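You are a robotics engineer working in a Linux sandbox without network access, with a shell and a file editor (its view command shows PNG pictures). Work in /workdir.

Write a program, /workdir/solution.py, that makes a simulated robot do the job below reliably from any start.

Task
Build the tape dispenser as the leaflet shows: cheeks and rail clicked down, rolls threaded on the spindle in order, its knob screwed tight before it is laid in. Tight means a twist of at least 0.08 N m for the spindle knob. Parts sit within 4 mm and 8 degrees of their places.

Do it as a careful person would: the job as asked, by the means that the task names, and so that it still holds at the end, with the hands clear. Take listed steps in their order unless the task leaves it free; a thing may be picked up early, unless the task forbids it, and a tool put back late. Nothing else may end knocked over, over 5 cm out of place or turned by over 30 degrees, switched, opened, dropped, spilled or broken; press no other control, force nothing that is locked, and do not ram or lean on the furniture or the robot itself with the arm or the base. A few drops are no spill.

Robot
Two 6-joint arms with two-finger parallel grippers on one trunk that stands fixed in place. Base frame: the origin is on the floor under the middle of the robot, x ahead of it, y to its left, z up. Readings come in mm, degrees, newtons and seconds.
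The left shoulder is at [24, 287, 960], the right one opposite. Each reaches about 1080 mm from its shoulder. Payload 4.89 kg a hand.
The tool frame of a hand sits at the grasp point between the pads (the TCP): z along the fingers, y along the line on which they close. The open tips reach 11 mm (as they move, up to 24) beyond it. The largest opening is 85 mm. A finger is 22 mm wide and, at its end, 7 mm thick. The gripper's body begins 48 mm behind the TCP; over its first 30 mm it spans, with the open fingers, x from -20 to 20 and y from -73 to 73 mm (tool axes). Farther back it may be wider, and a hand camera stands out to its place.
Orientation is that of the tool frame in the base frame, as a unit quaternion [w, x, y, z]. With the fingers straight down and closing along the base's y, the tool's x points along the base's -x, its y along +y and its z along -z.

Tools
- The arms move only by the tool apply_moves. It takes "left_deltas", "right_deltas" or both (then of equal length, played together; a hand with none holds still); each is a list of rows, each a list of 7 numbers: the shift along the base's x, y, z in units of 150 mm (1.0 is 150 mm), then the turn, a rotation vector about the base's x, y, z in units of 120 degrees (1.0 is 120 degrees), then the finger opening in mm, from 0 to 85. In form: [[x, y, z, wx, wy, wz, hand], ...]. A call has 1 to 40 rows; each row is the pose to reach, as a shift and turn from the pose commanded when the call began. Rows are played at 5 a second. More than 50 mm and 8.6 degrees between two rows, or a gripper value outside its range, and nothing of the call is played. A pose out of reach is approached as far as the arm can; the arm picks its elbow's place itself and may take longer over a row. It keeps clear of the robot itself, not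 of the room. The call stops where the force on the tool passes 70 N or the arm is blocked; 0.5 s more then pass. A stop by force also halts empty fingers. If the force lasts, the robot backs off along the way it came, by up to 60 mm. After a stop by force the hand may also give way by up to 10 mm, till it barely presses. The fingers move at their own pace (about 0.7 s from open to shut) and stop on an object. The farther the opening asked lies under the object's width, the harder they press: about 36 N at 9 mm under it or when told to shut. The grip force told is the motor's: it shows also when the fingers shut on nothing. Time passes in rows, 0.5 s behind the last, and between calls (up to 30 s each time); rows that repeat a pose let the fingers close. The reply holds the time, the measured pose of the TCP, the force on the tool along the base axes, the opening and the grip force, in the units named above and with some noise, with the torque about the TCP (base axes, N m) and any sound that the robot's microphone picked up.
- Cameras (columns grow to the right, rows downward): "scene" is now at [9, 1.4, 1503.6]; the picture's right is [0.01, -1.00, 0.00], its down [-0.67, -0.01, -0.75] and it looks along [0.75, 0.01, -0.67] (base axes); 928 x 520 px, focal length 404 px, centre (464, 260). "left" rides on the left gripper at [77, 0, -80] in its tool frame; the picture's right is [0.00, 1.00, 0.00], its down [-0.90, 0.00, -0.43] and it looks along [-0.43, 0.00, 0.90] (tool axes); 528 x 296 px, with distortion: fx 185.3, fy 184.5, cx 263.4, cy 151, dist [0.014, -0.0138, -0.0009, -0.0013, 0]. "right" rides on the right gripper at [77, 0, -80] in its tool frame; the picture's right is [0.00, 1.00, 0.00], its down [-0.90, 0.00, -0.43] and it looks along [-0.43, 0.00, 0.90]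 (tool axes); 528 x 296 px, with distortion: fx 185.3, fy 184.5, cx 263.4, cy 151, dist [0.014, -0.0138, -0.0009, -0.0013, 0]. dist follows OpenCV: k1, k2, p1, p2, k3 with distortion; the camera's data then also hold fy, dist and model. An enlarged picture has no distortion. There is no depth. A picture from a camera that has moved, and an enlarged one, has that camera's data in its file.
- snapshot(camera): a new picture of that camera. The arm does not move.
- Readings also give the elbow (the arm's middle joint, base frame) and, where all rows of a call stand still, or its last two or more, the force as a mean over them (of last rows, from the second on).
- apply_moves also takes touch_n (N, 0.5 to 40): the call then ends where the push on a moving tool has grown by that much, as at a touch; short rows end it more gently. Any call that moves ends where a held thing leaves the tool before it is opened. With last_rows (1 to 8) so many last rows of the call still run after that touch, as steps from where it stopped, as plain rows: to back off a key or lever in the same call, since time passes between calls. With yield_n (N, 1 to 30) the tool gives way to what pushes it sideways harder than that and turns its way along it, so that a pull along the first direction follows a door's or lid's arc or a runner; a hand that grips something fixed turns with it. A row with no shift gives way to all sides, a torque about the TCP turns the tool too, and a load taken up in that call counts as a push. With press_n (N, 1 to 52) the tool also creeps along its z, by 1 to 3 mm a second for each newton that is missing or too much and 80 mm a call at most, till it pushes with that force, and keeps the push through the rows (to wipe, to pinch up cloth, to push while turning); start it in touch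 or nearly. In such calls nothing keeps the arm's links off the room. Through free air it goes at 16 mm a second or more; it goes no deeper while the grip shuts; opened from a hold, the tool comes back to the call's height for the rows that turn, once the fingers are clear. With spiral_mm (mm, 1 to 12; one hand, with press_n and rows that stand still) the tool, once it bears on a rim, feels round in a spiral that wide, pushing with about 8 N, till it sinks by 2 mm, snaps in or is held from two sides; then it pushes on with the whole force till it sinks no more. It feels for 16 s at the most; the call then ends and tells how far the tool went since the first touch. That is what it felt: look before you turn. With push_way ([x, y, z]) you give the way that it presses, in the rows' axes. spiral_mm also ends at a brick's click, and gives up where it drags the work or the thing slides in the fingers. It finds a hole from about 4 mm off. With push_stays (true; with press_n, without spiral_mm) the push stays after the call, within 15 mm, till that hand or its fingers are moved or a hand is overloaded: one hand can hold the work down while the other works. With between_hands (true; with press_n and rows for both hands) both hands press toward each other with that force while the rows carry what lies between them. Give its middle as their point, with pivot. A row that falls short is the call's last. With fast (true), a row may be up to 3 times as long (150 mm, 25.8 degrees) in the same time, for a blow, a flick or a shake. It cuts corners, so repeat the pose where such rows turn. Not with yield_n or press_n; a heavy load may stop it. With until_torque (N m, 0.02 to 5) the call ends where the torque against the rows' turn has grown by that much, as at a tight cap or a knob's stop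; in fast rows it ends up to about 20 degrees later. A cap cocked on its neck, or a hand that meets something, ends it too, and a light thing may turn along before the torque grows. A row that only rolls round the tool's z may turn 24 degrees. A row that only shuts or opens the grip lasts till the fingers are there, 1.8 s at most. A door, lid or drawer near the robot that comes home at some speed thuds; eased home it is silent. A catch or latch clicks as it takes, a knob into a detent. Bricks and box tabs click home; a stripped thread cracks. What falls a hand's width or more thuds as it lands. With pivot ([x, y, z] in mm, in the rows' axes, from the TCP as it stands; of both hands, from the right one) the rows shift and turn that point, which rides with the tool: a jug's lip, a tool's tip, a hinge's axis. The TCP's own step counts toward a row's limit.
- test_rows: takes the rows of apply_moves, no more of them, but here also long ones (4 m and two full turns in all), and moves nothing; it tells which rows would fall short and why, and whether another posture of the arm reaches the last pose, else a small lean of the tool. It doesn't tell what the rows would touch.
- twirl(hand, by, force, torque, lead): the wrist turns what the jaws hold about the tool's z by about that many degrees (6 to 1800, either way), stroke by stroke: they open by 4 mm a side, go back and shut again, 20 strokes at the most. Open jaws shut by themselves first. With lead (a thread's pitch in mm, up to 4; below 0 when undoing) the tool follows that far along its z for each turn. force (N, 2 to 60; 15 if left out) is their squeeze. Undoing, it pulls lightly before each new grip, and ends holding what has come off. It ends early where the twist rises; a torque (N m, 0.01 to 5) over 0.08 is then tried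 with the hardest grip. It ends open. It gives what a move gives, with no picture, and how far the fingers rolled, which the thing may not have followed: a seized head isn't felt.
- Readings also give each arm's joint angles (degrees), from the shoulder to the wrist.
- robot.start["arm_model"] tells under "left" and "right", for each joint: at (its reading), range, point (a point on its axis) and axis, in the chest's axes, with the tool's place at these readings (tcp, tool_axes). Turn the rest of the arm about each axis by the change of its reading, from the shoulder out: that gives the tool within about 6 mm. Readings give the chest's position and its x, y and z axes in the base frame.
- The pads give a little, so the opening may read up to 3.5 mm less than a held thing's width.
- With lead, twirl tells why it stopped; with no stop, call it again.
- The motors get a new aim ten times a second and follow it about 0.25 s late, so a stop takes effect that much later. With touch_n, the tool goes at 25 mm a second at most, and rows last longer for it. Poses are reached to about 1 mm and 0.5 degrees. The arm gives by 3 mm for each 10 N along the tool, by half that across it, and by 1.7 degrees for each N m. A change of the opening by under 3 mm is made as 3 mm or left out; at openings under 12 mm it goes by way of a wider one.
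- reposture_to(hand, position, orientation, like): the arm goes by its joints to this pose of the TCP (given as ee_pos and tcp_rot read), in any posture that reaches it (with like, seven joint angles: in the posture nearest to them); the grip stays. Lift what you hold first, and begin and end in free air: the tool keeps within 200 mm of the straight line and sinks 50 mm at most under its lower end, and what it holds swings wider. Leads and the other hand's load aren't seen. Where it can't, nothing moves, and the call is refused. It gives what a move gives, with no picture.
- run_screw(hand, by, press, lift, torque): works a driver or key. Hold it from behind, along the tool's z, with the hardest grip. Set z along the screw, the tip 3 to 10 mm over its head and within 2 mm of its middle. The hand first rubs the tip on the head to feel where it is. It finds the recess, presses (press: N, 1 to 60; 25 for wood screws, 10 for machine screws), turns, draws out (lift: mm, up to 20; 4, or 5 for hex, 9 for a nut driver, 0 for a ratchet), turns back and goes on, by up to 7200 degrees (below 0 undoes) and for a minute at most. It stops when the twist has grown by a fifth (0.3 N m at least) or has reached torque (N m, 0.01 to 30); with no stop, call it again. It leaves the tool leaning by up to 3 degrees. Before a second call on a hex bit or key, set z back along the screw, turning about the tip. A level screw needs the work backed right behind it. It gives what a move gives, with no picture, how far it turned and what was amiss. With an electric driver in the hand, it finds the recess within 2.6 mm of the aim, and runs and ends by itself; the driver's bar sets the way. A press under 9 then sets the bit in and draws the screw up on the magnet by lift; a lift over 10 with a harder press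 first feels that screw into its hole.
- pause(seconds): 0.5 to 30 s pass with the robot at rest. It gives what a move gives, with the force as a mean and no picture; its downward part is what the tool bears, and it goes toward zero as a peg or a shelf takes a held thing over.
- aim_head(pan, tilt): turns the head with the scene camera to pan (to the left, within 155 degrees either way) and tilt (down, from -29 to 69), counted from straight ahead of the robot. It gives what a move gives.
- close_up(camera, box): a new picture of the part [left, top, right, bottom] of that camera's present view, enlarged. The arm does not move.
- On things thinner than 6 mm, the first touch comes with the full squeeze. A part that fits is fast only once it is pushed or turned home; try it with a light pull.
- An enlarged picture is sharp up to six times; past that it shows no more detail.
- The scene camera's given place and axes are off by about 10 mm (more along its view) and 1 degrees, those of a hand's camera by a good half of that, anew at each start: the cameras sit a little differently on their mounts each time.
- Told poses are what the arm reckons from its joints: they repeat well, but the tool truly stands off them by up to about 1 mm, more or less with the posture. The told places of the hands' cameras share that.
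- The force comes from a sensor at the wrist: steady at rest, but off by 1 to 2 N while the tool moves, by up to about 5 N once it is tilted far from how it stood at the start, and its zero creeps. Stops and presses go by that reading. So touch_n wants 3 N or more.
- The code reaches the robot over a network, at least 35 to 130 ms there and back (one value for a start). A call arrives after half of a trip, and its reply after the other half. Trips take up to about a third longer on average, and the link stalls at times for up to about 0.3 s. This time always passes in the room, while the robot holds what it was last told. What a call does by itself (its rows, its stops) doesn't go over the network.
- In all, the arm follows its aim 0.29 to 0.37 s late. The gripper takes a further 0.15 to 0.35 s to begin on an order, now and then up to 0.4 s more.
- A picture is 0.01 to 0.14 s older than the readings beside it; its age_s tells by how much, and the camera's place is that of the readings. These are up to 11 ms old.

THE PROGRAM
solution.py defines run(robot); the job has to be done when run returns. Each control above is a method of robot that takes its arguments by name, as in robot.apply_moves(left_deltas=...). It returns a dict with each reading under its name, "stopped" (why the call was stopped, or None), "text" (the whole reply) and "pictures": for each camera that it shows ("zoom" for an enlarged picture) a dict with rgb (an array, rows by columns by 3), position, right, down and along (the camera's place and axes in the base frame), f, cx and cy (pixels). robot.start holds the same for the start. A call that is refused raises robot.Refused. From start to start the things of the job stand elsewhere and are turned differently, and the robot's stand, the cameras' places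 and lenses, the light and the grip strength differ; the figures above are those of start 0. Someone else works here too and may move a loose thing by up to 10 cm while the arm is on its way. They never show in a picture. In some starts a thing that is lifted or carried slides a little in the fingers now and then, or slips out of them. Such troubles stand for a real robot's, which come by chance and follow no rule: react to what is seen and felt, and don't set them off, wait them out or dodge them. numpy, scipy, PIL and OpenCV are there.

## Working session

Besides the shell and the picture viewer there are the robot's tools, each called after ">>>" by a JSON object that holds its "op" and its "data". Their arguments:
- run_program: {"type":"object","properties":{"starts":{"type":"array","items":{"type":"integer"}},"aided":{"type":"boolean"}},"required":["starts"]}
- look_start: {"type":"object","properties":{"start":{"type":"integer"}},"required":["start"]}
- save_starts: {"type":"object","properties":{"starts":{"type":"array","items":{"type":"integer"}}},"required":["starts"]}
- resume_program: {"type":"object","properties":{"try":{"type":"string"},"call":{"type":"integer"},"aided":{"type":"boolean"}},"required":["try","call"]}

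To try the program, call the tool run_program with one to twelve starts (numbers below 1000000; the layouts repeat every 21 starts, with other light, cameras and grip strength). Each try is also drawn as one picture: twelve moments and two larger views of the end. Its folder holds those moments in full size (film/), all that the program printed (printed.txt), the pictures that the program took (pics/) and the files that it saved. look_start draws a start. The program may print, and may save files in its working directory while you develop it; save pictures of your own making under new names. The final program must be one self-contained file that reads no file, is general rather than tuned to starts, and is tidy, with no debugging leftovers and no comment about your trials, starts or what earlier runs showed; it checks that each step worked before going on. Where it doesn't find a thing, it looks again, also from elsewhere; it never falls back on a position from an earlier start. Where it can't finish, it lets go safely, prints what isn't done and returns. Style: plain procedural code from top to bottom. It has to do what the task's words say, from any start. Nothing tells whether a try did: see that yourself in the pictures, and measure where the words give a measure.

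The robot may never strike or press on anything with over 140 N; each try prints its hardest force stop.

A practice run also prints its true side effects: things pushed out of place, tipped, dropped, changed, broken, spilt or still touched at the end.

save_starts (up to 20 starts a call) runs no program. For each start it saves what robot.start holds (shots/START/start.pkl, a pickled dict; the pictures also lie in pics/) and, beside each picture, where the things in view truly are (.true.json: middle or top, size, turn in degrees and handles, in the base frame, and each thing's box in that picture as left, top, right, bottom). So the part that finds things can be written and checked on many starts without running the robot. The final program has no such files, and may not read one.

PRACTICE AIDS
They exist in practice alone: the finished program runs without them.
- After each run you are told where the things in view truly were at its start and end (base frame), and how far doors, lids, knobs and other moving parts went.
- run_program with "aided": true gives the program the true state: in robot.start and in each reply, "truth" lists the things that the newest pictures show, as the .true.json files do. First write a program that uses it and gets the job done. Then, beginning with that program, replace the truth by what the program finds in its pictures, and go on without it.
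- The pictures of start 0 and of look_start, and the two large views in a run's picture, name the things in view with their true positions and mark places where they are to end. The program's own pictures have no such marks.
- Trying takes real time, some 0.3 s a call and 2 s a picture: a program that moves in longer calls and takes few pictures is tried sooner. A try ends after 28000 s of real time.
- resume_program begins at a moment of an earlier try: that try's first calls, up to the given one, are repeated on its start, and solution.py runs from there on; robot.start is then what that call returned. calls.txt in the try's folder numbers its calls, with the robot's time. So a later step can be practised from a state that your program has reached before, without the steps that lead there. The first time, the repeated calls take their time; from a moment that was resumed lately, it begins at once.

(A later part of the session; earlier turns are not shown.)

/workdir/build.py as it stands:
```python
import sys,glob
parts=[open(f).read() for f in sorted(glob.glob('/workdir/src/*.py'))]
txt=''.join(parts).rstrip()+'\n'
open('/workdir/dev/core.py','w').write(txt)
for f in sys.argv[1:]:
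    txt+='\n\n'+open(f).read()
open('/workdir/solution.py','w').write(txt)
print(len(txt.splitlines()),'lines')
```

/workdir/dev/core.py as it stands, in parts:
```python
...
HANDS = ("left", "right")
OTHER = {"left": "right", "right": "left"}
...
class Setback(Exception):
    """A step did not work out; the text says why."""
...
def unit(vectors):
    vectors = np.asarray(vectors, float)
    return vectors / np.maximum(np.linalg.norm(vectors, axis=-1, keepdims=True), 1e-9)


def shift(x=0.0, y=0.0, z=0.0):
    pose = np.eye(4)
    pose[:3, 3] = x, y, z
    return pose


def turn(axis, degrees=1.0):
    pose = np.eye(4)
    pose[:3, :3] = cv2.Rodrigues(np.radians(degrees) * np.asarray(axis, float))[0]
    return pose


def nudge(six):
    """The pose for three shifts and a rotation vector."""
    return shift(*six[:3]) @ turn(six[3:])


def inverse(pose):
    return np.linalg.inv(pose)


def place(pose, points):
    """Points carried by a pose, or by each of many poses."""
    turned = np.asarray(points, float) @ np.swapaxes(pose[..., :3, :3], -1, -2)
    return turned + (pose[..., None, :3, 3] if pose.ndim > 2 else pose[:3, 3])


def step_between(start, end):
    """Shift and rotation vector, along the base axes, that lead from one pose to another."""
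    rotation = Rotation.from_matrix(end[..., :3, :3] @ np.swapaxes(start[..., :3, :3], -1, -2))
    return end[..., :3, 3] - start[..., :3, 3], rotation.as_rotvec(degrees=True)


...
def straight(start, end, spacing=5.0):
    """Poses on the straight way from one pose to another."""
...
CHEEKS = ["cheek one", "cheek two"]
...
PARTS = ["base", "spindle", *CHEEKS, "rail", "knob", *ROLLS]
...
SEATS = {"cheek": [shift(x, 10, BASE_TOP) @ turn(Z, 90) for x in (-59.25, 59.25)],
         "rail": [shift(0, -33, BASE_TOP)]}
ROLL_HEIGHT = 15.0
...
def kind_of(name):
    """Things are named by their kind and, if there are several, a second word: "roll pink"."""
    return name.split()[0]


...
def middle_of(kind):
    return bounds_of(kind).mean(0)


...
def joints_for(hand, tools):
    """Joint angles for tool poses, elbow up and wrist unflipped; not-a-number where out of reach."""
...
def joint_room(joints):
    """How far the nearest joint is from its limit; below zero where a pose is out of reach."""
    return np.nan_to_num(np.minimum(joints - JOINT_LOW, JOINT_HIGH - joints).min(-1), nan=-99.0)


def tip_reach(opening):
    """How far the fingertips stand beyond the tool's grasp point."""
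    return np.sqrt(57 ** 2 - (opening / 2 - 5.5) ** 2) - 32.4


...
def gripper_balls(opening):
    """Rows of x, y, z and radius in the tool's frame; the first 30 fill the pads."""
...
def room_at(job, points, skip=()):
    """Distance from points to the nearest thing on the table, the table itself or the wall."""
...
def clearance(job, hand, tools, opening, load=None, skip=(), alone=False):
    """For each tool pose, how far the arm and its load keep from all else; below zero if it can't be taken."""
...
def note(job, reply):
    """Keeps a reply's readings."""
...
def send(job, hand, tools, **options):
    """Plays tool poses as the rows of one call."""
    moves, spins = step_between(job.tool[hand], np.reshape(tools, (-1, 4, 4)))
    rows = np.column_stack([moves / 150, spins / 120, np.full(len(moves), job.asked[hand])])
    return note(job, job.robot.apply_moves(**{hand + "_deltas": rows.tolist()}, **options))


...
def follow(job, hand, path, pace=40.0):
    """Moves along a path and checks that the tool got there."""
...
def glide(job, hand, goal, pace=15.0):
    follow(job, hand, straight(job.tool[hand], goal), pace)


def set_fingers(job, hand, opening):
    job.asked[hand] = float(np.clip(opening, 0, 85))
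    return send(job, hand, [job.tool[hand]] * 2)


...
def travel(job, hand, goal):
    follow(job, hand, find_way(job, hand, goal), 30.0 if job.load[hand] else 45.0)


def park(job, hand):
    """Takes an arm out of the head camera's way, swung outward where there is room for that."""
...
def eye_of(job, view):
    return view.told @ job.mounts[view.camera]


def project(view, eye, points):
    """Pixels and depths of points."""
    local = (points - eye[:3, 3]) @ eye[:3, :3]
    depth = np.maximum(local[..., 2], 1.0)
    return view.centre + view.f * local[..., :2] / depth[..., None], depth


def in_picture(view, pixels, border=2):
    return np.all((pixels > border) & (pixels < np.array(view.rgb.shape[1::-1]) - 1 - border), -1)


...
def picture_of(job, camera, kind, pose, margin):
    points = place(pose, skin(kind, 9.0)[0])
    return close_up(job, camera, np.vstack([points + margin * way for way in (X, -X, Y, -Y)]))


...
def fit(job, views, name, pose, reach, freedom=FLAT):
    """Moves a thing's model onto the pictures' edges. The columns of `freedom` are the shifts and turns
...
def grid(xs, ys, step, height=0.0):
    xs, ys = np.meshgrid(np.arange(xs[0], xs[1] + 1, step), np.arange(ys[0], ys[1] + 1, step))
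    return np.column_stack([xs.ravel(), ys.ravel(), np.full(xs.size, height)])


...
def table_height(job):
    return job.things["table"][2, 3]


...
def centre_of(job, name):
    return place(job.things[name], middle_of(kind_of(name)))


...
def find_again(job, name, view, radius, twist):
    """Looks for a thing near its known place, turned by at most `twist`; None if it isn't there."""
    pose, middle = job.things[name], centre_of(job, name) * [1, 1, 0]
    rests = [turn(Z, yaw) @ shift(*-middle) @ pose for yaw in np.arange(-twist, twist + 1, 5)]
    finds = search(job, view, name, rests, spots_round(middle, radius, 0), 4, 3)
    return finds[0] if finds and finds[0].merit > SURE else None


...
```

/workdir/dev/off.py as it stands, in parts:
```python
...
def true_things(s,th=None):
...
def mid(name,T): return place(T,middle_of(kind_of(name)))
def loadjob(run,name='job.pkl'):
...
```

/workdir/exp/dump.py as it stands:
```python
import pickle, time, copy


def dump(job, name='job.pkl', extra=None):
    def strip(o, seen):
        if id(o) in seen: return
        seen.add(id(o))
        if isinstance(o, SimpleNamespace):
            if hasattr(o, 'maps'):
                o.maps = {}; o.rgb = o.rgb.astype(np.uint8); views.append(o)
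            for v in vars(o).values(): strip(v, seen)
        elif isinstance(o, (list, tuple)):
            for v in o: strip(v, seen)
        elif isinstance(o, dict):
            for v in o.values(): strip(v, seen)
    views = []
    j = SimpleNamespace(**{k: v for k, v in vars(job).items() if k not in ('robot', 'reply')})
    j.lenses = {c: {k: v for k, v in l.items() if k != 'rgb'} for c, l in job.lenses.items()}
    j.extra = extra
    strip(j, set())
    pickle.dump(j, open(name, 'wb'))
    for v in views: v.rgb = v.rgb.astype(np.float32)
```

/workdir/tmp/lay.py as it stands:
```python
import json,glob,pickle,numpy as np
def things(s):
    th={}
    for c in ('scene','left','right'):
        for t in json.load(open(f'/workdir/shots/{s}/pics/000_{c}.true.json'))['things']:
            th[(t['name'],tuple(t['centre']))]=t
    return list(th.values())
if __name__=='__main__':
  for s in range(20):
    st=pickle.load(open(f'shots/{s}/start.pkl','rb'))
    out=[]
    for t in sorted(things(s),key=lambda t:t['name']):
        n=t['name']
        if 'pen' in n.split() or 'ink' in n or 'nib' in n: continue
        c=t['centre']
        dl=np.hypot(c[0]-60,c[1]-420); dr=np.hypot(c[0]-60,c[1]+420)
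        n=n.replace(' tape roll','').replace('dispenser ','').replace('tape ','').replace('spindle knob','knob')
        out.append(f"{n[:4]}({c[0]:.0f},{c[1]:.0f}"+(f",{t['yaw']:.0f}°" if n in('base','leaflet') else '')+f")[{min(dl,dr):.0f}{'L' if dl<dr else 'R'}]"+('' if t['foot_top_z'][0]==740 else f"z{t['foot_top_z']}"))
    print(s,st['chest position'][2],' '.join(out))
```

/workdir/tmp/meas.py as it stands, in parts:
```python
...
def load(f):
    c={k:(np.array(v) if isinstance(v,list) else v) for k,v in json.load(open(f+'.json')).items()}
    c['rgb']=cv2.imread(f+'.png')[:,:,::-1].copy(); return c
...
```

View /workdir/tmp/m.png

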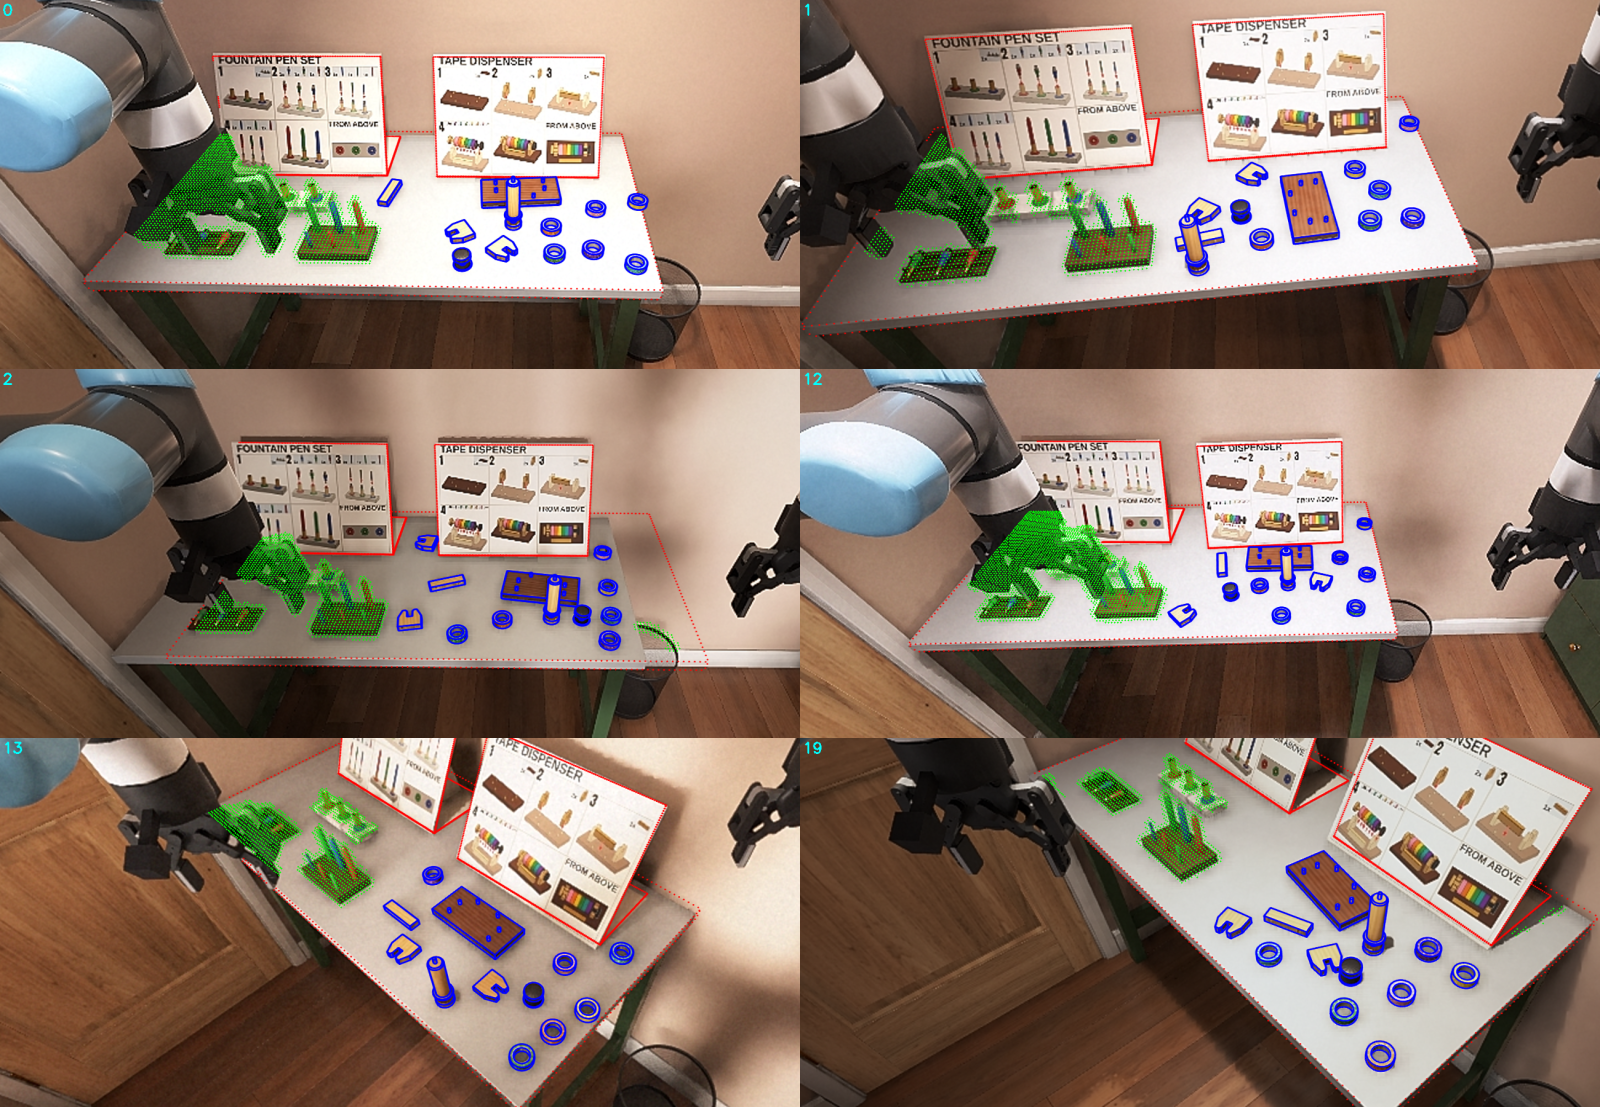

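```bash
cd /workdir && cat > tmp/c1.py <<'E'
import sys; sys.path.insert(0,'/workdir/dev')
import core
from off import *
def adjust2(job, sightings, widths, fl):
    cameras, names = list(job.mounts), sorted({name for name, _ in sightings})
    leeway = np.concatenate([[6, 6, 8, 0.7, 0.7, 0.7, fl] * len(cameras), [30, 30, 5] * len(names), [10]])
    def unpack(values):
        moves = values[21:-1].reshape(-1, 3)
        return ({camera: job.mounts[camera] @ nudge(six[:6]) @ np.diag([1+six[6],1+six[6],1,1]) for camera, six in zip(cameras, values[:21].reshape(-1, 7))},
                {name: shift(x, y, values[-1]) @ job.things[name] @ turn(job.things[name][2, :3], yaw)
                 for name, (x, y, yaw) in zip(names, moves)})
    def misses(values):
        mounts, poses = unpack(values)
        parts = []
        for name, found in sightings:
            eye = found.view.told @ mounts[found.view.camera]
            moved = project(found.view, eye, place(poses[name], found.local))[0] - found.pixels
            parts.append(((moved * found.normals).sum(1) - found.aim) * found.trust / np.hypot(found.scale, 1.7))
        return parts
    def weighted(values, weights):
        return np.concatenate([values / leeway] + [weight * miss for weight, miss in zip(weights, misses(values))])
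    values = np.zeros(len(leeway))
    for width in widths:
        weights = [np.sqrt(200 / len(miss)) / (1 + np.mean(miss ** 2) / width ** 2) for miss in misses(values)]
        values = least_squares(weighted, values, loss="soft_l1", x_scale=leeway, max_nfev=8, args=[weights]).x
    m=misses(values)
    rms={c:round(float(np.median([np.sqrt(np.mean(x**2)) for x,(n,f) in zip(m,sightings) if f.view.camera==c])),3) for c in cameras}
    return unpack(values)+(values,rms)
for run in sys.argv[1:]:
    s=int(run.split('start')[1])%21
    job=loadjob(run); tr=true_things(s); sightings=job.debug[1]
    rising = np.eye(6)[:, [0, 1, 2, 5]]; close=[]
    for view, name in product(job.views, [name for name in PARTS if name in job.things]):
        if in_picture(view, project(view, eye_of(job, view), centre_of(job, name))[0], 20):
            found = find_again(job, name, view, 8, 0)
            close += [(name, edges) for edges in fit(job, [view], name, found.pose, 4, rising).sightings] if found else []
    pickle.dump([(n,SimpleNamespace(**{k:v for k,v in vars(f).items() if k!='view'},view=SimpleNamespace(told=f.view.told,camera=f.view.camera,f=f.view.f,centre=f.view.centre))) for n,f in sightings+close],open(f'tmp/sg{s}.pkl','wb'))
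    for fl in (1e-6,0.02):
        mounts,poses,values,rms=adjust2(job,sightings+close,(1.5,.7,.4),fl)
        err=[]
        for n,T in poses.items():
            if n in PARTS:
                m=mid(n,T); err.append(min([mid(k,t)-m for k,t in tr.items() if kind_of(k)==kind_of(n)],key=np.linalg.norm))
        err=np.array(err)
        print(s,fl,'rms xy',np.round(np.sqrt((err[:,:2]**2).mean(0)),2),'max',np.round(np.abs(err[:,:2]).max(),1),'z',round(err[0,2],2),'f',np.round(values[[6,13,20]],4),rms)
E
(python tmp/c1.py 017_start0 017_start1 017_start2 016_start17 > tmp/a.txt &  python tmp/c1.py 017_start12 017_start13 017_start19 > tmp/b.txt; wait); cat tmp/a.txt tmp/b.txt
```

```text
0 1e-06 rms xy [0.51 1.34] max 2.9 z 0.37 f [ 0. -0. -0.] {'scene': 0.074, 'left': 0.133, 'right': 0.147}
0 0.02 rms xy [0.53 1.33] max 2.9 z 0.34 f [ 0.0015 -0.006  -0.0029] {'scene': 0.075, 'left': 0.127, 'right': 0.141}
1 1e-06 rms xy [1.85 0.97] max 4.1 z 0.68 f [ 0. -0. -0.] {'scene': 0.102, 'left': 0.201, 'right': 0.15}
1 0.02 rms xy [1.85 0.97] max 4.2 z 0.56 f [-0.0007 -0.0114 -0.0059] {'scene': 0.101, 'left': 0.192, 'right': 0.147}
2 1e-06 rms xy [1.24 1.59] max 3.1 z 0.15 f [ 0. -0. -0.] {'scene': 0.092, 'left': 0.155, 'right': 0.173}
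2 0.02 rms xy [1.1  1.74] max 3.7 z 0.1 f [ 0.0068 -0.0102 -0.0097] {'scene': 0.094, 'left': 0.141, 'right': 0.177}
17 1e-06 rms xy [0.66 0.56] max 1.2 z 1.65 f [-0.  0. -0.] {'scene': 0.091, 'left': 0.156, 'right': 0.13}
17 0.02 rms xy [0.63 0.55] max 1.2 z 1.65 f [-0.0032  0.007   0.0002] {'scene': 0.088, 'left': 0.158, 'right': 0.129}
12 1e-06 rms xy [0.92 1.01] max 2.7 z 2.0 f [ 0. -0.  0.] {'scene': 0.072, 'left': 0.153, 'right': 0.151}
12 0.02 rms xy [0.93 0.97] max 2.8 z 2.0 f [ 0.0003 -0.007   0.0071] {'scene': 0.071, 'left': 0.153, 'right': 0.148}
13 1e-06 rms xy [0.71 0.55] max 1.3 z 0.22 f [-0.  0.  0.] {'scene': 0.107, 'left': 0.16, 'right': 0.134}
13 0.02 rms xy [0.73 0.56] max 1.4 z 0.22 f [-0.0014  0.0003  0.002 ] {'scene': 0.108, 'left': 0.159, 'right': 0.128}
19 1e-06 rms xy [0.34 0.59] max 1.2 z 0.94 f [-0. -0.  0.] {'scene': 0.104, 'left': 0.124, 'right': 0.128}
19 0.02 rms xy [0.34 0.56] max 1.1 z 0.94 f [-0.002  -0.0075  0.0221] {'scene': 0.106, 'left': 0.122, 'right': 0.131}
```

```bash
cd /workdir && cat > tmp/c2.py <<'E'
import sys; sys.path.insert(0,'/workdir/dev')
exec(open('tmp/c1.py').read().split('for run in')[0])
for run in sys.argv[1:]:
    s=int(run.split('start')[1])%21
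    job=loadjob(run); tr=true_things(s); sg=pickle.load(open(f'tmp/sg{s}.pkl','rb'))
    for tag,use in (('noleaf',[x for x in sg if x[0] in PARTS]),('nohead',[x for x in sg if x[1].view.camera!='scene']),('left',[x for x in sg if x[1].view.camera=='left']),('right',[x for x in sg if x[1].view.camera=='right'])):
        mounts,poses,values,rms=adjust2(job,use,(1.5,.7,.4),1e-6)
        err=[]
        for n,T in poses.items():
            if n in PARTS:
                m=mid(n,T); err.append(min([mid(k,t)-m for k,t in tr.items() if kind_of(k)==kind_of(n)],key=np.linalg.norm))
        err=np.array(err)
        print(s,tag,'mean',np.round(err.mean(0),1),'sd',np.round(err[:,:2].std(0),2),'max',np.round(np.abs(err[:,:2]).max(),1),[np.round(step_between(np.eye(4),mounts[c])[0],1).tolist() for c in HANDS])
E
(python tmp/c2.py 017_start0 017_start1 017_start2 016_start17 > tmp/a.txt 2>/dev/null &  python tmp/c2.py 017_start12 017_start13 017_start19 > tmp/b.txt 2>/dev/null; wait); cat tmp/a.txt tmp/b.txt
```

```text
0 noleaf mean [-0.2 -1.   0.4] sd [0.48 0.94] max 3.2 [[-3.7, 2.2, -2.8], [3.6, -2.2, 1.5]]
0 nohead mean [-0.1 -0.9  0.4] sd [0.49 0.71] max 1.9 [[-3.8, 2.2, -2.9], [3.6, -2.2, 1.4]]
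0 left mean [ 0.4 -0.8  1. ] sd [0.39 0.29] max 1.5 [[-4.0, 1.1, -1.6], [3.6, -2.2, 1.5]]
0 right mean [-0.5 -1.1  0.5] sd [0.28 0.66] max 2.1 [[-3.7, 2.2, -2.7], [4.4, -2.1, 1.3]]
1 noleaf mean [-0.4 -0.4  0.7] sd [1.73 0.83] max 3.8 [[-2.1, 1.9, -11.3], [-2.8, -2.7, -5.0]]
1 nohead mean [ 0.5 -0.6  0.7] sd [1.27 0.73] max 3.0 [[-2.2, 1.7, -11.3], [-2.8, -2.8, -4.9]]
1 left mean [-0.3 -0.2  2. ] sd [1.42 0.43] max 3.1 [[-0.6, -1.2, -10.6], [-3.2, -2.9, -5.0]]
1 right mean [ 0.6 -0.2 -0.2] sd [0.53 0.64] max 1.3 [[-1.9, 1.3, -11.5], [-3.3, -2.8, -6.0]]
2 noleaf mean [0.7 0.6 0.2] sd [0.53 0.7 ] max 2.0 [[0.3, 4.5, -0.0], [-0.3, 7.3, -0.9]]
2 nohead mean [0.9 0.2 0.2] sd [0.33 0.37] max 1.6 [[0.3, 4.5, -0.1], [-0.2, 7.4, -1.0]]
2 left mean [-0.1  1.4  0.9] sd [0.36 0.54] max 2.6 [[0.2, 5.0, -1.9], [-0.2, 7.3, -0.7]]
2 right mean [1.  0.4 0.9] sd [0.45 0.56] max 1.8 [[0.3, 4.4, 0.2], [0.1, 6.6, -1.5]]
17 noleaf mean [-0.4  0.4  1.6] sd [0.53 0.34] max 1.2 [[-2.4, -1.9, 12.6], [-3.0, 7.2, 11.1]]
17 nohead mean [-0.4  0.4  1.7] sd [0.53 0.38] max 1.1 [[-2.4, -2.0, 12.6], [-3.0, 7.3, 11.1]]
17 left mean [-1.   0.9  2. ] sd [1.27 1.01] max 3.5 [[-2.4, -1.9, 12.0], [-2.9, 7.3, 11.4]]
17 right mean [-0.1  0.6  1.2] sd [0.71 1.02] max 2.2 [[-2.5, -1.9, 12.7], [-3.1, 7.8, 9.4]]
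12 noleaf mean [-0.2 -0.   2. ] sd [0.95 1.06] max 2.9 [[-4.3, 8.1, 5.9], [3.7, 3.0, -7.0]]
12 nohead mean [-0.1 -0.3  2. ] sd [0.58 1.03] max 2.4 [[-4.3, 8.1, 5.8], [3.8, 3.1, -7.2]]
12 left mean [-0.1 -0.7  1.2] sd [0.43 0.7 ] max 2.0 [[-4.0, 8.9, 5.9], [4.0, 2.9, -7.0]]
12 right mean [0.4 0.5 1.1] sd [0.27 0.67] max 1.3 [[-4.3, 8.0, 6.1], [3.9, 2.8, -6.9]]
13 noleaf mean [ 0.2 -0.3  0.2] sd [0.67 0.68] max 1.2 [[6.3, 0.3, -0.2], [4.7, 1.1, 8.7]]
13 nohead mean [ 0.1 -0.3  0.3] sd [0.83 0.91] max 2.4 [[6.2, 0.2, -0.1], [4.9, 0.8, 8.7]]
13 left mean [0.9 0.7 1.6] sd [0.51 0.44] max 1.7 [[6.8, 0.1, 2.0], [4.0, 0.7, 8.6]]
13 right mean [-0.4 -0.6  0.6] sd [1.09 1.2 ] max 3.1 [[6.4, 0.4, -0.2], [5.4, 0.8, 8.2]]
19 noleaf mean [0.1 0.1 0.9] sd [0.31 0.53] max 1.1 [[-0.0, 0.1, -0.2], [-5.8, -0.4, -0.1]]
19 nohead mean [0.1 0.1 0.9] sd [0.32 0.44] max 0.9 [[-0.1, 0.0, 0.2], [-5.8, -0.7, 0.3]]
19 left mean [-0.1  0.6  1.6] sd [0.48 0.5 ] max 1.4 [[-0.5, 0.3, 0.4], [-5.9, -0.4, -0.2]]
19 right mean [ 0.3 -0.4  1.4] sd [0.34 0.79] max 2.4 [[0.0, 0.1, -0.3], [-6.1, -1.1, 0.4]]
```

```bash
cd /workdir && cat > src/70_grasp.py <<'E'
# ---------------------------------------------------------------- taking things and letting them go

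FINGER_PLAY = 18.0
STAND_OFF = 75.0
ROUND = [turn(Z, yaw)[:3, 0] for yaw in range(0, 180, 15)]
# lines on which the fingers can close: a point between the pads, the line's direction, the width there
PINCHES = {
    "cheek": [((0, 0, 15), X, 54), ((13, 0, 26), Z, 52), ((-13, 0, 26), Z, 52), ((0, 0, 20), Y, 14)],
    "rail": [((x, 0, 12), way, width) for x in (-30, 0, 30) for way, width in ((Z, 24), (Y, 14))],
    "roll": [((0, 0, ROLL_HEIGHT / 2), way, 44) for way in ROUND],
    "knob": [((0, 0, 27), way, 36) for way in ROUND],
    "spindle": [((0, 0, z), way, 28) for way in ROUND for z in (60, 105)],
}


def pinch(point, approach, closing, width, tilt, depth, across=0.0):
    """A grasp that comes along `approach`, tilted about the closing line, with a point `depth` behind the tips."""
    frame = shift(*point)
    frame[:3, :3] = np.column_stack([np.cross(closing, approach), closing, approach])
    return SimpleNamespace(hold=frame @ turn(Y, tilt) @ shift(-across, 0, depth - tip_reach(width)),
                           width=width, tilt=tilt)


def grasps_from_above(job, name, tilts):
    """Grasps, in the thing's frame, that close level and keep the fingertips just off the table."""
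    pose, grasps = job.things[name], []
    down = -pose[2, :3]
    for (point, way, width), sign, tilt in product(PINCHES[kind_of(name)], (1, -1), tilts):
        if abs(way @ down) < 0.13:
            rise = place(pose, point)[2] - table_height(job)
            across = -tilt / 7.5 if rise < 18 else 0.0
            depth = (rise - 1.5 - (11 - abs(across)) * abs(np.sin(np.radians(tilt)))) / np.cos(np.radians(tilt))
            grasps.append(pinch(point, unit(down - (down @ way) * way), sign * way, width, tilt,
                                np.clip(depth, 3, 10), across))
    return grasps


def as_load(name, grasp):
    return SimpleNamespace(name=name, grip=inverse(grasp.hold), width=grasp.width)


def supposing(job, hand, tool, opening, load=None):
    """The job as it would be with a hand elsewhere."""
    return SimpleNamespace(**dict(vars(job), tool={**job.tool, hand: tool}, load={**job.load, hand: load},
                                  opening={**job.opening, hand: opening}))


def backed(tools, distance):
    return tools @ shift(z=-distance)


def raised(poses, height):
    return shift(z=height) @ poses


def ease(job, hand, ways, width, skip):
    """For each way (a few tool poses with open fingers), how well the arm can take it: below zero not at all,
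    then up to 1 with more room and less stretch. Things in `skip` need only be missed."""
    room = joint_room(joints_for(hand, ways)).reshape(len(ways), -1).min(1)
    rating = np.minimum(room / 20, 1)
    for left_out, least, plenty in ((skip, 4, 16), ((), 0.5, 1.5)):
        good = rating > 0
        if good.any():
            clear = clearance(job, hand, ways[good], min(width + FINGER_PLAY, 85), None, left_out, True)
            rating[good] = np.minimum(rating[good], (clear.reshape(good.sum(), -1).min(1) - least) / (plenty - least))
    return rating


def rate_grasps(job, hand, name, pose, grasps, lift):
    """How well a hand can come and go with each grasp of a thing at a pose."""
    ratings = np.full(len(grasps), -1.0)
    for width in {grasp.width for grasp in grasps}:
        which = [index for index, grasp in enumerate(grasps) if grasp.width == width]
        tools = pose @ np.array([grasps[index].hold for index in which])
        ways = np.stack([tools, backed(tools, 25), backed(tools, 50), raised(tools, lift)], 1)
        ratings[which] = ease(job, hand, ways, width, (name, "table"))
    return ratings


def open_for(job, hand, width):
    if abs(job.asked[hand] - min(width + FINGER_PLAY, 85)) > 1:
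        set_fingers(job, hand, width + FINGER_PLAY)


def stand_off(job, hand, tool):
    """The farthest pose behind a grasp that the arm can take, from where its camera sees the thing."""
    poses = np.array([backed(tool, distance) for distance in np.arange(STAND_OFF, 49, -12.5)])
    free = clearance(job, hand, poses, job.opening[hand]) > 4
    return poses[free.argmax() if free.any() else -1]


def holding(job, hand):
    return abs(job.opening[hand] - job.load[hand].width) < 6


def close_on(job, hand, name, grasp, pose):
    """Shuts the fingers on a thing that they straddle."""
    job.load[hand] = SimpleNamespace(name=name, grip=inverse(job.tool[hand]) @ pose, width=grasp.width)
    set_fingers(job, hand, max(grasp.width - 14, 0))
    if not holding(job, hand):
        gap, job.load[hand] = job.opening[hand], None
        open_for(job, hand, grasp.width)
        raise Setback(f"the fingers closed to {gap:.0f} mm at the {name}")
    middle = place(job.load[hand].grip, middle_of(kind_of(name)))
    job.load[hand].grip = shift(y=-middle[1]) @ job.load[hand].grip


def look_again(job, hand, name):
    """Finds a thing anew with a hand's camera, and returns how far it is from where it was thought to be."""
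    view = picture_of(job, hand, kind_of(name), job.things[name], 20)
    found = find_again(job, name, view, 12, 5)
    if found is None:
        raise Setback(f"the {name} is not where it was")
    before = centre_of(job, name)
    job.things[name] = found.pose
    return np.linalg.norm(centre_of(job, name) - before)


def take(job, hand, name, grasp):
    """Picks a thing off the table."""
    open_for(job, hand, grasp.width)
    travel(job, hand, stand_off(job, hand, job.things[name] @ grasp.hold))
    print("look", name, round(look_again(job, hand, name), 1))
    tool = job.things[name] @ grasp.hold
    follow(job, hand, np.concatenate([straight(job.tool[hand], backed(tool, 30)), straight(backed(tool, 30), tool)]), 15)
    close_on(job, hand, name, grasp, job.things[name])
    del job.things[name]
    glide(job, hand, raised(tool, 25), 10)


def held_pose(job, hand):
    return job.tool[hand] @ job.load[hand].grip


def sliding(tool):
    """The shifts and the turn that a thing can make between the pads."""
    freedom = np.zeros((6, 3))
    freedom[:3, 0], freedom[:3, 1], freedom[3:, 2] = tool[:3, 0], tool[:3, 2], tool[:3, 1]
    return freedom


def look_at_load(job, hand, cameras):
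    """Finds how a held thing sits between the pads."""
    load, pose = job.load[hand], held_pose(job, hand)
    views = [picture_of(job, camera, kind_of(load.name), pose, 10) for camera in cameras]
    found = fit(job, views, load.name, pose, 6, sliding(job.tool[hand]))
    job.log.append((load.name, views, pose, found.pose))
    print("in hand", load.name, cameras, round(found.support, 2),
          np.round(step_between(load.grip @ shift(*middle_of(kind_of(load.name))), inverse(job.tool[hand]) @ found.pose @ shift(*middle_of(kind_of(load.name)))), 1).tolist())
    return found


def let_go(job, hand):
    """Opens the fingers where they are and draws the hand back."""
    load, job.load[hand] = job.load[hand], None
    pose = job.tool[hand] @ load.grip
    open_for(job, hand, load.width)
    return pose


# ---------------------------------------------------------------- handing over

def grippers_apart(first, second):
    """The gap between two open grippers at their grasps of one thing, the second also on its way there."""
    own, other = [gripper_balls(round(grasp.width + FINGER_PLAY)) for grasp in (first, second)]
    coming = np.array([backed(second.hold, distance) for distance in (0, 20, 45)])
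    gaps = cdist(place(first.hold, own[:, :3]), place(coming, other[:, :3]).reshape(-1, 3))
    return (gaps - own[:, 3:] - np.tile(other[:, 3], 3)).min()


def meeting_place(job, name, giver, first, second):
    """A pose of a thing, low over the table, at which both hands can hold it; None if there is none."""
    taker, kind = OTHER[giver], kind_of(name)
    across = unit(first.hold[:3, 2] - second.hold[:3, 2]) * (1 if giver == "right" else -1)
    up = -unit(first.hold[:3, 2] + second.hold[:3, 2])
    level = np.eye(4)
    level[:3, :3] = np.cross(across, up), across, up
    turns = np.array([turn(Z, yaw) @ turn(Y, pitch) @ turn(X, roll) @ level @ shift(*-middle_of(kind))
                      for yaw, pitch, roll in product(range(-60, 61, 20), (0, -25), (0, -20, 20))])
    table = job.things["table"]
    spots = place(table, np.vstack([grid((-220, 0), (-520, 520), 55, height) for height in (60, 95, 140, 190)]))
    spots = spots[(np.abs(spots[:, 1]) < 260) & (room_at(job, spots) > 55)]
    poses = np.tile(turns, (len(spots), 1, 1))
    poses[:, :3, 3] += np.repeat(spots, len(turns), 0)
    room = np.min([joint_room(joints_for(hand, backed(poses @ grasp.hold, distance)))
                   for hand, grasp in ((giver, first), (taker, second)) for distance in (0, STAND_OFF)], 0)
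    below = room_at(job, spots * [1, 1, 0] + table[2, 3] * Z, ("table",))
    worth = np.minimum(room, 20) + np.repeat(np.minimum(below, 60) / 5 - (spots[:, 2] - table[2, 3]) / 8, len(turns))
    order = np.argsort(-np.where(room > 3, worth, -np.inf))[:np.sum(room > 3)]
    for batch in np.array_split(order[:1800], 30):
        for hand, grasp in ((giver, first), (taker, second)):
            for distance in (0, STAND_OFF):
                tools = backed(poses[batch] @ grasp.hold, distance)
                batch = batch[clearance(job, hand, tools, grasp.width + FINGER_PLAY, None, (name,), True) > 20]
        for pose in poses[batch[:8]]:
            waiting = supposing(job, giver, pose @ first.hold, first.width)
            tools = np.array([backed(pose @ second.hold, distance) for distance in (0, STAND_OFF)])
            if clearance(waiting, taker, tools, second.width + FINGER_PLAY, None, (name,)).min() > 3:
                return pose
    return None


def top_grasps(kind):
    """Grasps of a cheek or the rail by its faces, from above when it stands."""
    points = {"cheek": [(0, 0, 27)], "rail": [(x, 0, 15) for x in (-16, 0, 16)]}[kind]
    return [pinch(point, -Z, sign * Y, 14, tilt, 9) for point, sign, tilt in product(points, (1, -1), range(-45, 46, 15))]


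def plan_mounting(job, name, seats):
    """Chooses who picks a cheek or the rail up, where the other hand takes it over, and its seat."""
    firsts = [grasp for grasp in grasps_from_above(job, name, range(-45, 46, 15)) if grasp.width != 14]
    seconds, plans = top_grasps(kind_of(name)), []
    gaps = np.array([[grippers_apart(first, second) for second in seconds] for first in firsts])
    for giver, seat in product(HANDS, [seat @ turn(Z, yaw) for seat in seats for yaw in (0, 180)]):
        picking = rate_grasps(job, giver, name, job.things[name], firsts, 30)
        placing = rate_grasps(job, OTHER[giver], name, seat, seconds, 35)
        for (i, first), (j, second) in product(enumerate(firsts), enumerate(seconds)):
            worst = min(picking[i], placing[j], (gaps[i, j] - 3) / 5)
            if worst > 0:
                worth = worst - abs(first.tilt) / 400 - abs(second.tilt) / 150 - abs(second.hold[0, 3]) / 200
                plans.append(SimpleNamespace(worth=worth, giver=giver, first=first, second=second, seat=seat))
    for plan in sorted(plans, key=lambda plan: -plan.worth)[:12]:
        plan.meeting = meeting_place(job, name, plan.giver, plan.first, plan.second)
        if plan.meeting is not None:
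            return plan
    return None


def hand_over(job, plan):
    giver, taker = plan.giver, OTHER[plan.giver]
    name = job.load[giver].name
    travel(job, giver, plan.meeting @ inverse(job.load[giver].grip))
    open_for(job, taker, plan.second.width)
    travel(job, taker, stand_off(job, taker, plan.meeting @ plan.second.hold))
    look_at_load(job, giver, [giver])
    look_at_load(job, giver, [taker])
    pose = look_at_load(job, giver, HANDS).pose
    tool = pose @ plan.second.hold
    follow(job, taker, np.concatenate([straight(job.tool[taker], backed(tool, 45)), straight(backed(tool, 45), tool)]), 12)
    close_on(job, taker, name, plan.second, pose)
    print("forces", job.reply["left_contact_force"], job.reply["right_contact_force"], job.opening)
    let_go(job, giver)
    glide(job, giver, backed(job.tool[giver], STAND_OFF))
    look_at_load(job, taker, [giver])
    look_at_load(job, taker, [taker])
    job.load[taker].grip = inverse(job.tool[taker]) @ look_at_load(job, taker, HANDS).pose
E
python build.py && cat > tmp/p1.py <<'E'
import sys; sys.path.insert(0,'/workdir/dev')
from off import *
for run in sys.argv[1:]:
    job=loadjob(run)
    for name in CHEEKS+['rail']:
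        t=time.time(); seats=[job.things['base']@s for s in SEATS[kind_of(name)]]
        if name!='rail': seats=[seats[CHEEKS.index(name)]]
        p=plan_mounting(job,name,seats)
        if p: print(run[4:],name,round(p.worth,2),p.giver,p.first.width,p.first.tilt,p.second.tilt,np.round(p.second.hold[0,3]),'gap',round(grippers_apart(p.first,p.second),1),np.round(mid(name,p.meeting)),round(time.time()-t,1))
        else: print(run[4:],name,None,round(time.time()-t,1))
        job.things[name]=seats[0]
E
(python tmp/p1.py 017_start0 017_start1 017_start2 016_start17 > tmp/a.txt &  python tmp/p1.py 017_start12 017_start13 017_start19 > tmp/b.txt; wait); cat tmp/a.txt tmp/b.txt
```

```text
1308 lines
start0 cheek one -0.2 right 52 -30 30 -8.0 gap 6.8 [ 802. -208.  835.] 2.1
start0 cheek two 0.44 left 52 30 -30 8.0 gap 6.8 [801. 177. 835.] 0.4
start0 rail None 0.3
start1 cheek one 0.6 left 54 15 0 0.0 gap 17.6 [915. 132. 799.] 0.4
start1 cheek two 0.52 left 52 -15 45 11.0 gap 12.1 [860. 131. 879.] 0.3
start1 rail 0.17 left 24 30 0 0.0 gap 5.3 [860. 131. 799.] 0.6
start2 cheek one None 0.2
start2 cheek two None 0.2
start2 rail 0.17 left 24 30 0 0.0 gap 5.3 [809.  98. 800.] 0.5
start17 cheek one 0.54 left 54 0 -30 -8.0 gap 13.4 [ 744. -155.  798.] 0.2
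start17 cheek two 0.62 left 54 15 -15 -4.0 gap 14.3 [ 744. -155.  798.] 0.3
start17 rail -0.06 left 24 15 -15 -4.0 gap 5.6 [ 744. -155.  798.] 0.5
start12 cheek one 0.88 right 54 0 -15 -4.0 gap 20.9 [697. -49. 798.] 0.4
start12 cheek two -0.15 left 52 30 30 8.0 gap 6.8 [697. -49. 798.] 0.3
start12 rail None 0.5
start13 cheek one 0.88 left 54 0 -15 -4.0 gap 20.9 [537. -41. 800.] 0.4
start13 cheek two 0.44 left 54 0 -15 -4.0 gap 20.9 [537. 114. 835.] 0.5
start13 rail 0.17 left 24 0 0 16.0 gap 5.4 [537. 114. 835.] 0.7
start19 cheek one 0.58 left 54 45 0 0.0 gap 25.6 [530.  42. 834.] 0.4
start19 cheek two 0.86 left 54 0 0 0.0 gap 23.6 [763. 198. 799.] 0.4
start19 rail 0.17 left 24 -30 0 0.0 gap 5.3 [763. 198. 799.] 0.7
```

```bash
cd /workdir && cat >> exp/dump.py <<'E'


def undump(robot, run, name='job.pkl'):
    j = pickle.load(open(f'/workdir/runs/{run}/{name}', 'rb'))
    def fix(o, seen):
        if id(o) in seen: return
        seen.add(id(o))
        if isinstance(o, SimpleNamespace):
            if hasattr(o, 'maps'): o.rgb = o.rgb.astype(np.float32)
            for v in vars(o).values(): fix(v, seen)
        elif isinstance(o, (list, tuple)):
            for v in o: fix(v, seen)
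        elif isinstance(o, dict):
            for v in o.values(): fix(v, seen)
    for k in ('debug', 'views', 'before', 'extra'): vars(j).pop(k, None)
    j.log = []
    fix(j, set()); j.robot = robot
    note(j, robot.start if 'left_ee_pos' in robot.start else robot.pause(seconds=0.5))
    return j


def say(job, hand, ref, tag=''):
    r = job.reply; d = step_between(ref, job.tool[hand])
    extra = [l for l in r['text'].split('\n') if not l.startswith(('left_', 'right_', 'chest', 'head', 'time_s'))]
    print(tag, np.round(d[0], 1), np.round(d[1], 1), 'F', r[hand + '_contact_force'], 'T', r[hand + '_ft_torque'], 'gap', r[hand + '_finger_gap'], ' '.join(extra)[:300])
E
cat > exp/e3.py <<'E'
def run(robot):
    job = undump(robot, '017_start19')
    try:
        name = 'cheek two'
        plan = plan_mounting(job, name, [job.things['base'] @ SEATS['cheek'][1]])
        take(job, plan.giver, name, plan.first)
        print('gap', job.opening)
        look_at_load(job, plan.giver, [plan.giver])
        hand_over(job, plan)
        hand = OTHER[plan.giver]
        park(job, plan.giver)
        travel(job, hand, raised(plan.seat, 30) @ inverse(job.load[hand].grip))
        look_at_load(job, hand, [hand])
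        before = job.things['base']
        print('base', look_again(job, hand, 'base'))
        seat = job.things['base'] @ inverse(before) @ plan.seat
        goal = seat @ inverse(job.load[hand].grip)
        glide(job, hand, raised(goal, 14), 8)
        say(job, hand, goal)
        dump(job, 'a.pkl', goal)
        for h in (11, 9, 7, 5, 3, 1, -1, -3, -5, -7, -9):
            send(job, hand, [raised(goal, h)] * 4); say(job, hand, goal, h)
            if job.reply[hand + '_contact_force'][2] > 35: break
        picture_of(job, hand, 'cheek', seat, 20)
        picture_of(job, 'scene', 'base', job.things['base'], 30)
    finally:
        dump(job)
E
python build.py exp/dump.py exp/e3.py
```

```text
1386 lines
```

>>> {"op": "resume_program", "data": {"try": "017_start19", "call": 27}}

```text
start 19: the program crashed; ended at 121 s after 6 calls; force stops 0; side effects: none; picture: runs/018_start19/film.png
truly, at the start (base frame, mm): dispenser base middle [767.0, 10.0, 755.0], turned 36.0 degrees; tape spindle middle [628.0, -70.0, 809.0], turned 3.0 degrees; pink tape roll middle [524.0, -115.0, 747.0], turned -48.0 degrees; orange tape roll middle [404.0, -76.0, 747.0], turned -125.0 degrees; yellow tape roll middle [567.0, -225.0, 747.0], turned -136.0 degrees; green tape roll middle [482.0, -19.0, 747.0], turned -139.0 degrees; teal tape roll middle [597.0, 116.0, 747.0], turned -45.0 degrees; purple tape roll middle [622.0, -167.0, 747.0], turned -95.0 degrees; dispenser cheek middle [590.0, 14.0, 747.0], turned -172.0 degrees; dispenser cheek middle [669.0, 193.0, 747.0], turned 142.0 degrees; tape rail middle [678.0, 88.0, 747.0], turned 66.0 degrees; spindle knob middle [560.0, -30.0, 756.0], turned 54.0 degrees; red pen barrel middle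 [852.0, 279.0, 805.0], turned 135.0 degrees; green ink cartridge middle [817.0, 315.0, 775.0], turned 135.0 degrees; blue pen barrel middle [887.0, 315.0, 805.0], turned 135.0 degrees; red ink cartridge middle [852.0, 350.0, 775.0], turned 135.0 degrees
truly, at the end (base frame, mm): dispenser base middle [767.0, 10.0, 755.0], turned 36.0 degrees; tape spindle middle [628.0, -70.0, 809.0], turned 3.0 degrees; pink tape roll middle [524.0, -115.0, 747.0], turned -48.0 degrees; orange tape roll middle [404.0, -76.0, 747.0], turned -125.0 degrees; yellow tape roll middle [567.0, -225.0, 747.0], turned -136.0 degrees; green tape roll middle [482.0, -19.0, 747.0], turned -139.0 degrees; teal tape roll middle [597.0, 116.0, 747.0], turned -45.0 degrees; purple tape roll middle [622.0, -167.0, 747.0], turned -95.0 degrees; dispenser cheek middle [590.0, 14.0, 747.0], turned -172.0 degrees; dispenser cheek middle [722.0, 184.0, 747.0], turned 135.0 degrees; tape rail middle [678.0, 88.0, 747.0], turned 66.0 degrees; spindle knob middle [560.0, -30.0, 756.0], turned 54.0 degrees; green ink cartridge middle [817.0, 315.0, 775.0], turned 135.0 degrees; red pen barrel middle [852.0, 279.0, 805.0], turned 135.0 degrees; red ink cartridge middle [852.0, 350.0, 775.0], turned 135.0 degrees; peg block middle [870.0, 332.0, 759.0], turned -135.0 degrees
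look cheek two 0.5
Traceback (most recent call last):
  File "solution.py", line 1365, in run
    take(job, plan.giver, name, plan.first)
    ~~~~^^^^^^^^^^^^^^^^^^^^^^^^^^^^^^^^^^^
  File "solution.py", line 1188, in take
    close_on(job, hand, name, grasp, job.things[name])
    ~~~~~~~~^^^^^^^^^^^^^^^^^^^^^^^^^^^^^^^^^^^^^^^^^^
  File "solution.py", line 1165, in close_on
    raise Setback(f"the fingers closed to {gap:.0f} mm at the {name}")
<run_path>.Setback: the fingers closed to 40 mm at the cheek two
```

View /workdir/runs/018_start19/film.png

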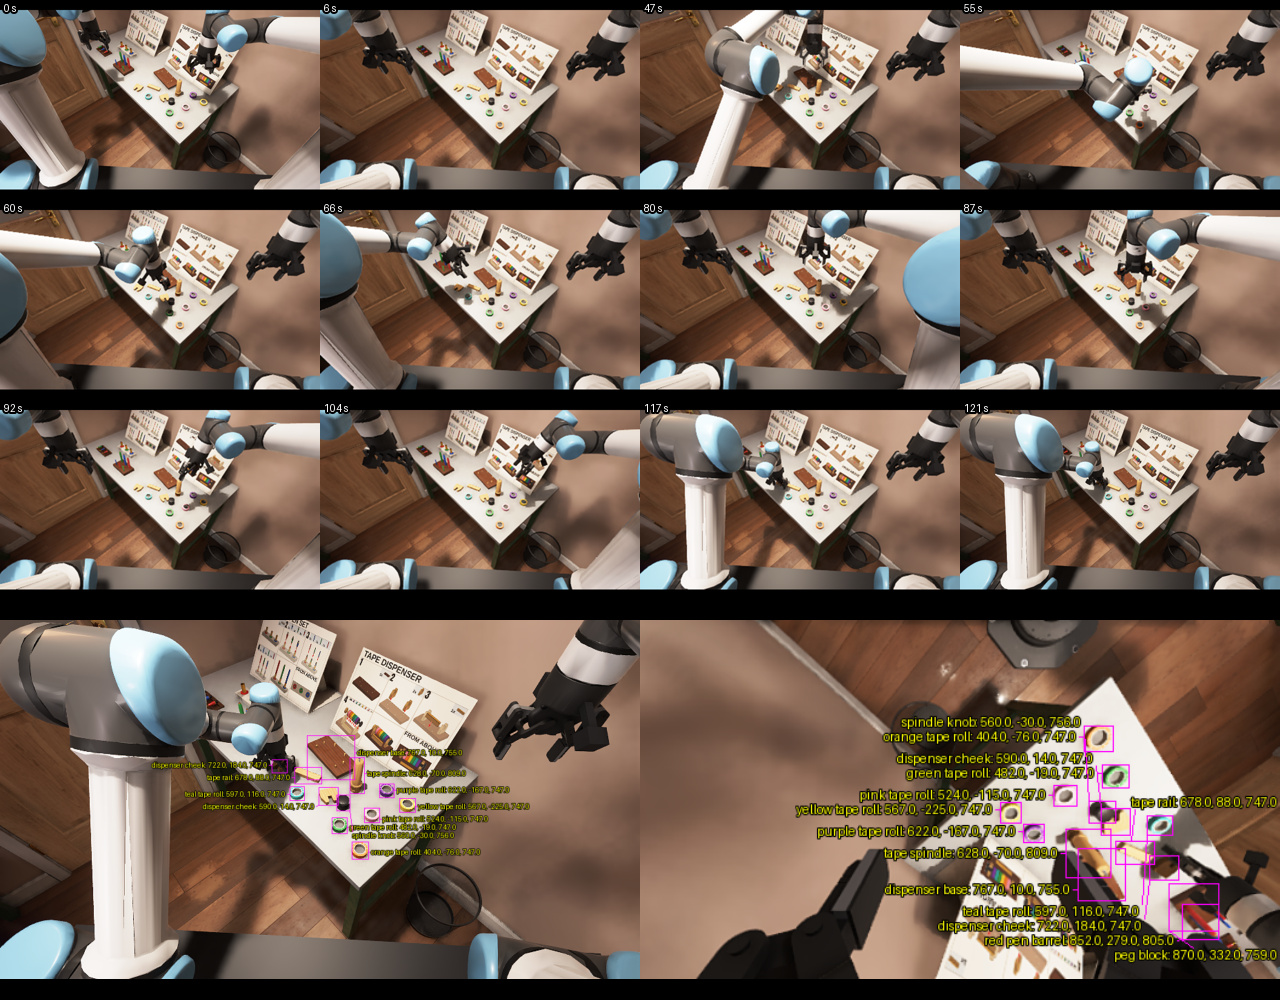

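```bash
cd /workdir && cat runs/018_start19/calls.txt | tail -8; ls runs/018_start19 runs/018_start19/film runs/018_start19/pics
```

```text
26 103.8 s close_up
27 108.0 s apply_moves
28 109.9 s apply_moves
29 113.6 s apply_moves
30 113.7 s close_up
31 116.7 s apply_moves
32 118.4 s apply_moves
33 120.5 s apply_moves
runs/018_start19:
calls.txt
film
film.png
job.pkl
pics
printed.txt
solution.py

runs/018_start19/film:
00_0s.png
01_6s.png
02_47s.png
03_55s.png
04_60s.png
05_66s.png
06_80s.png
07_87s.png
08_92s.png
09_104s.png
10_117s.png
11_121s.png

runs/018_start19/pics:
043_zoom.json
043_zoom.png
```

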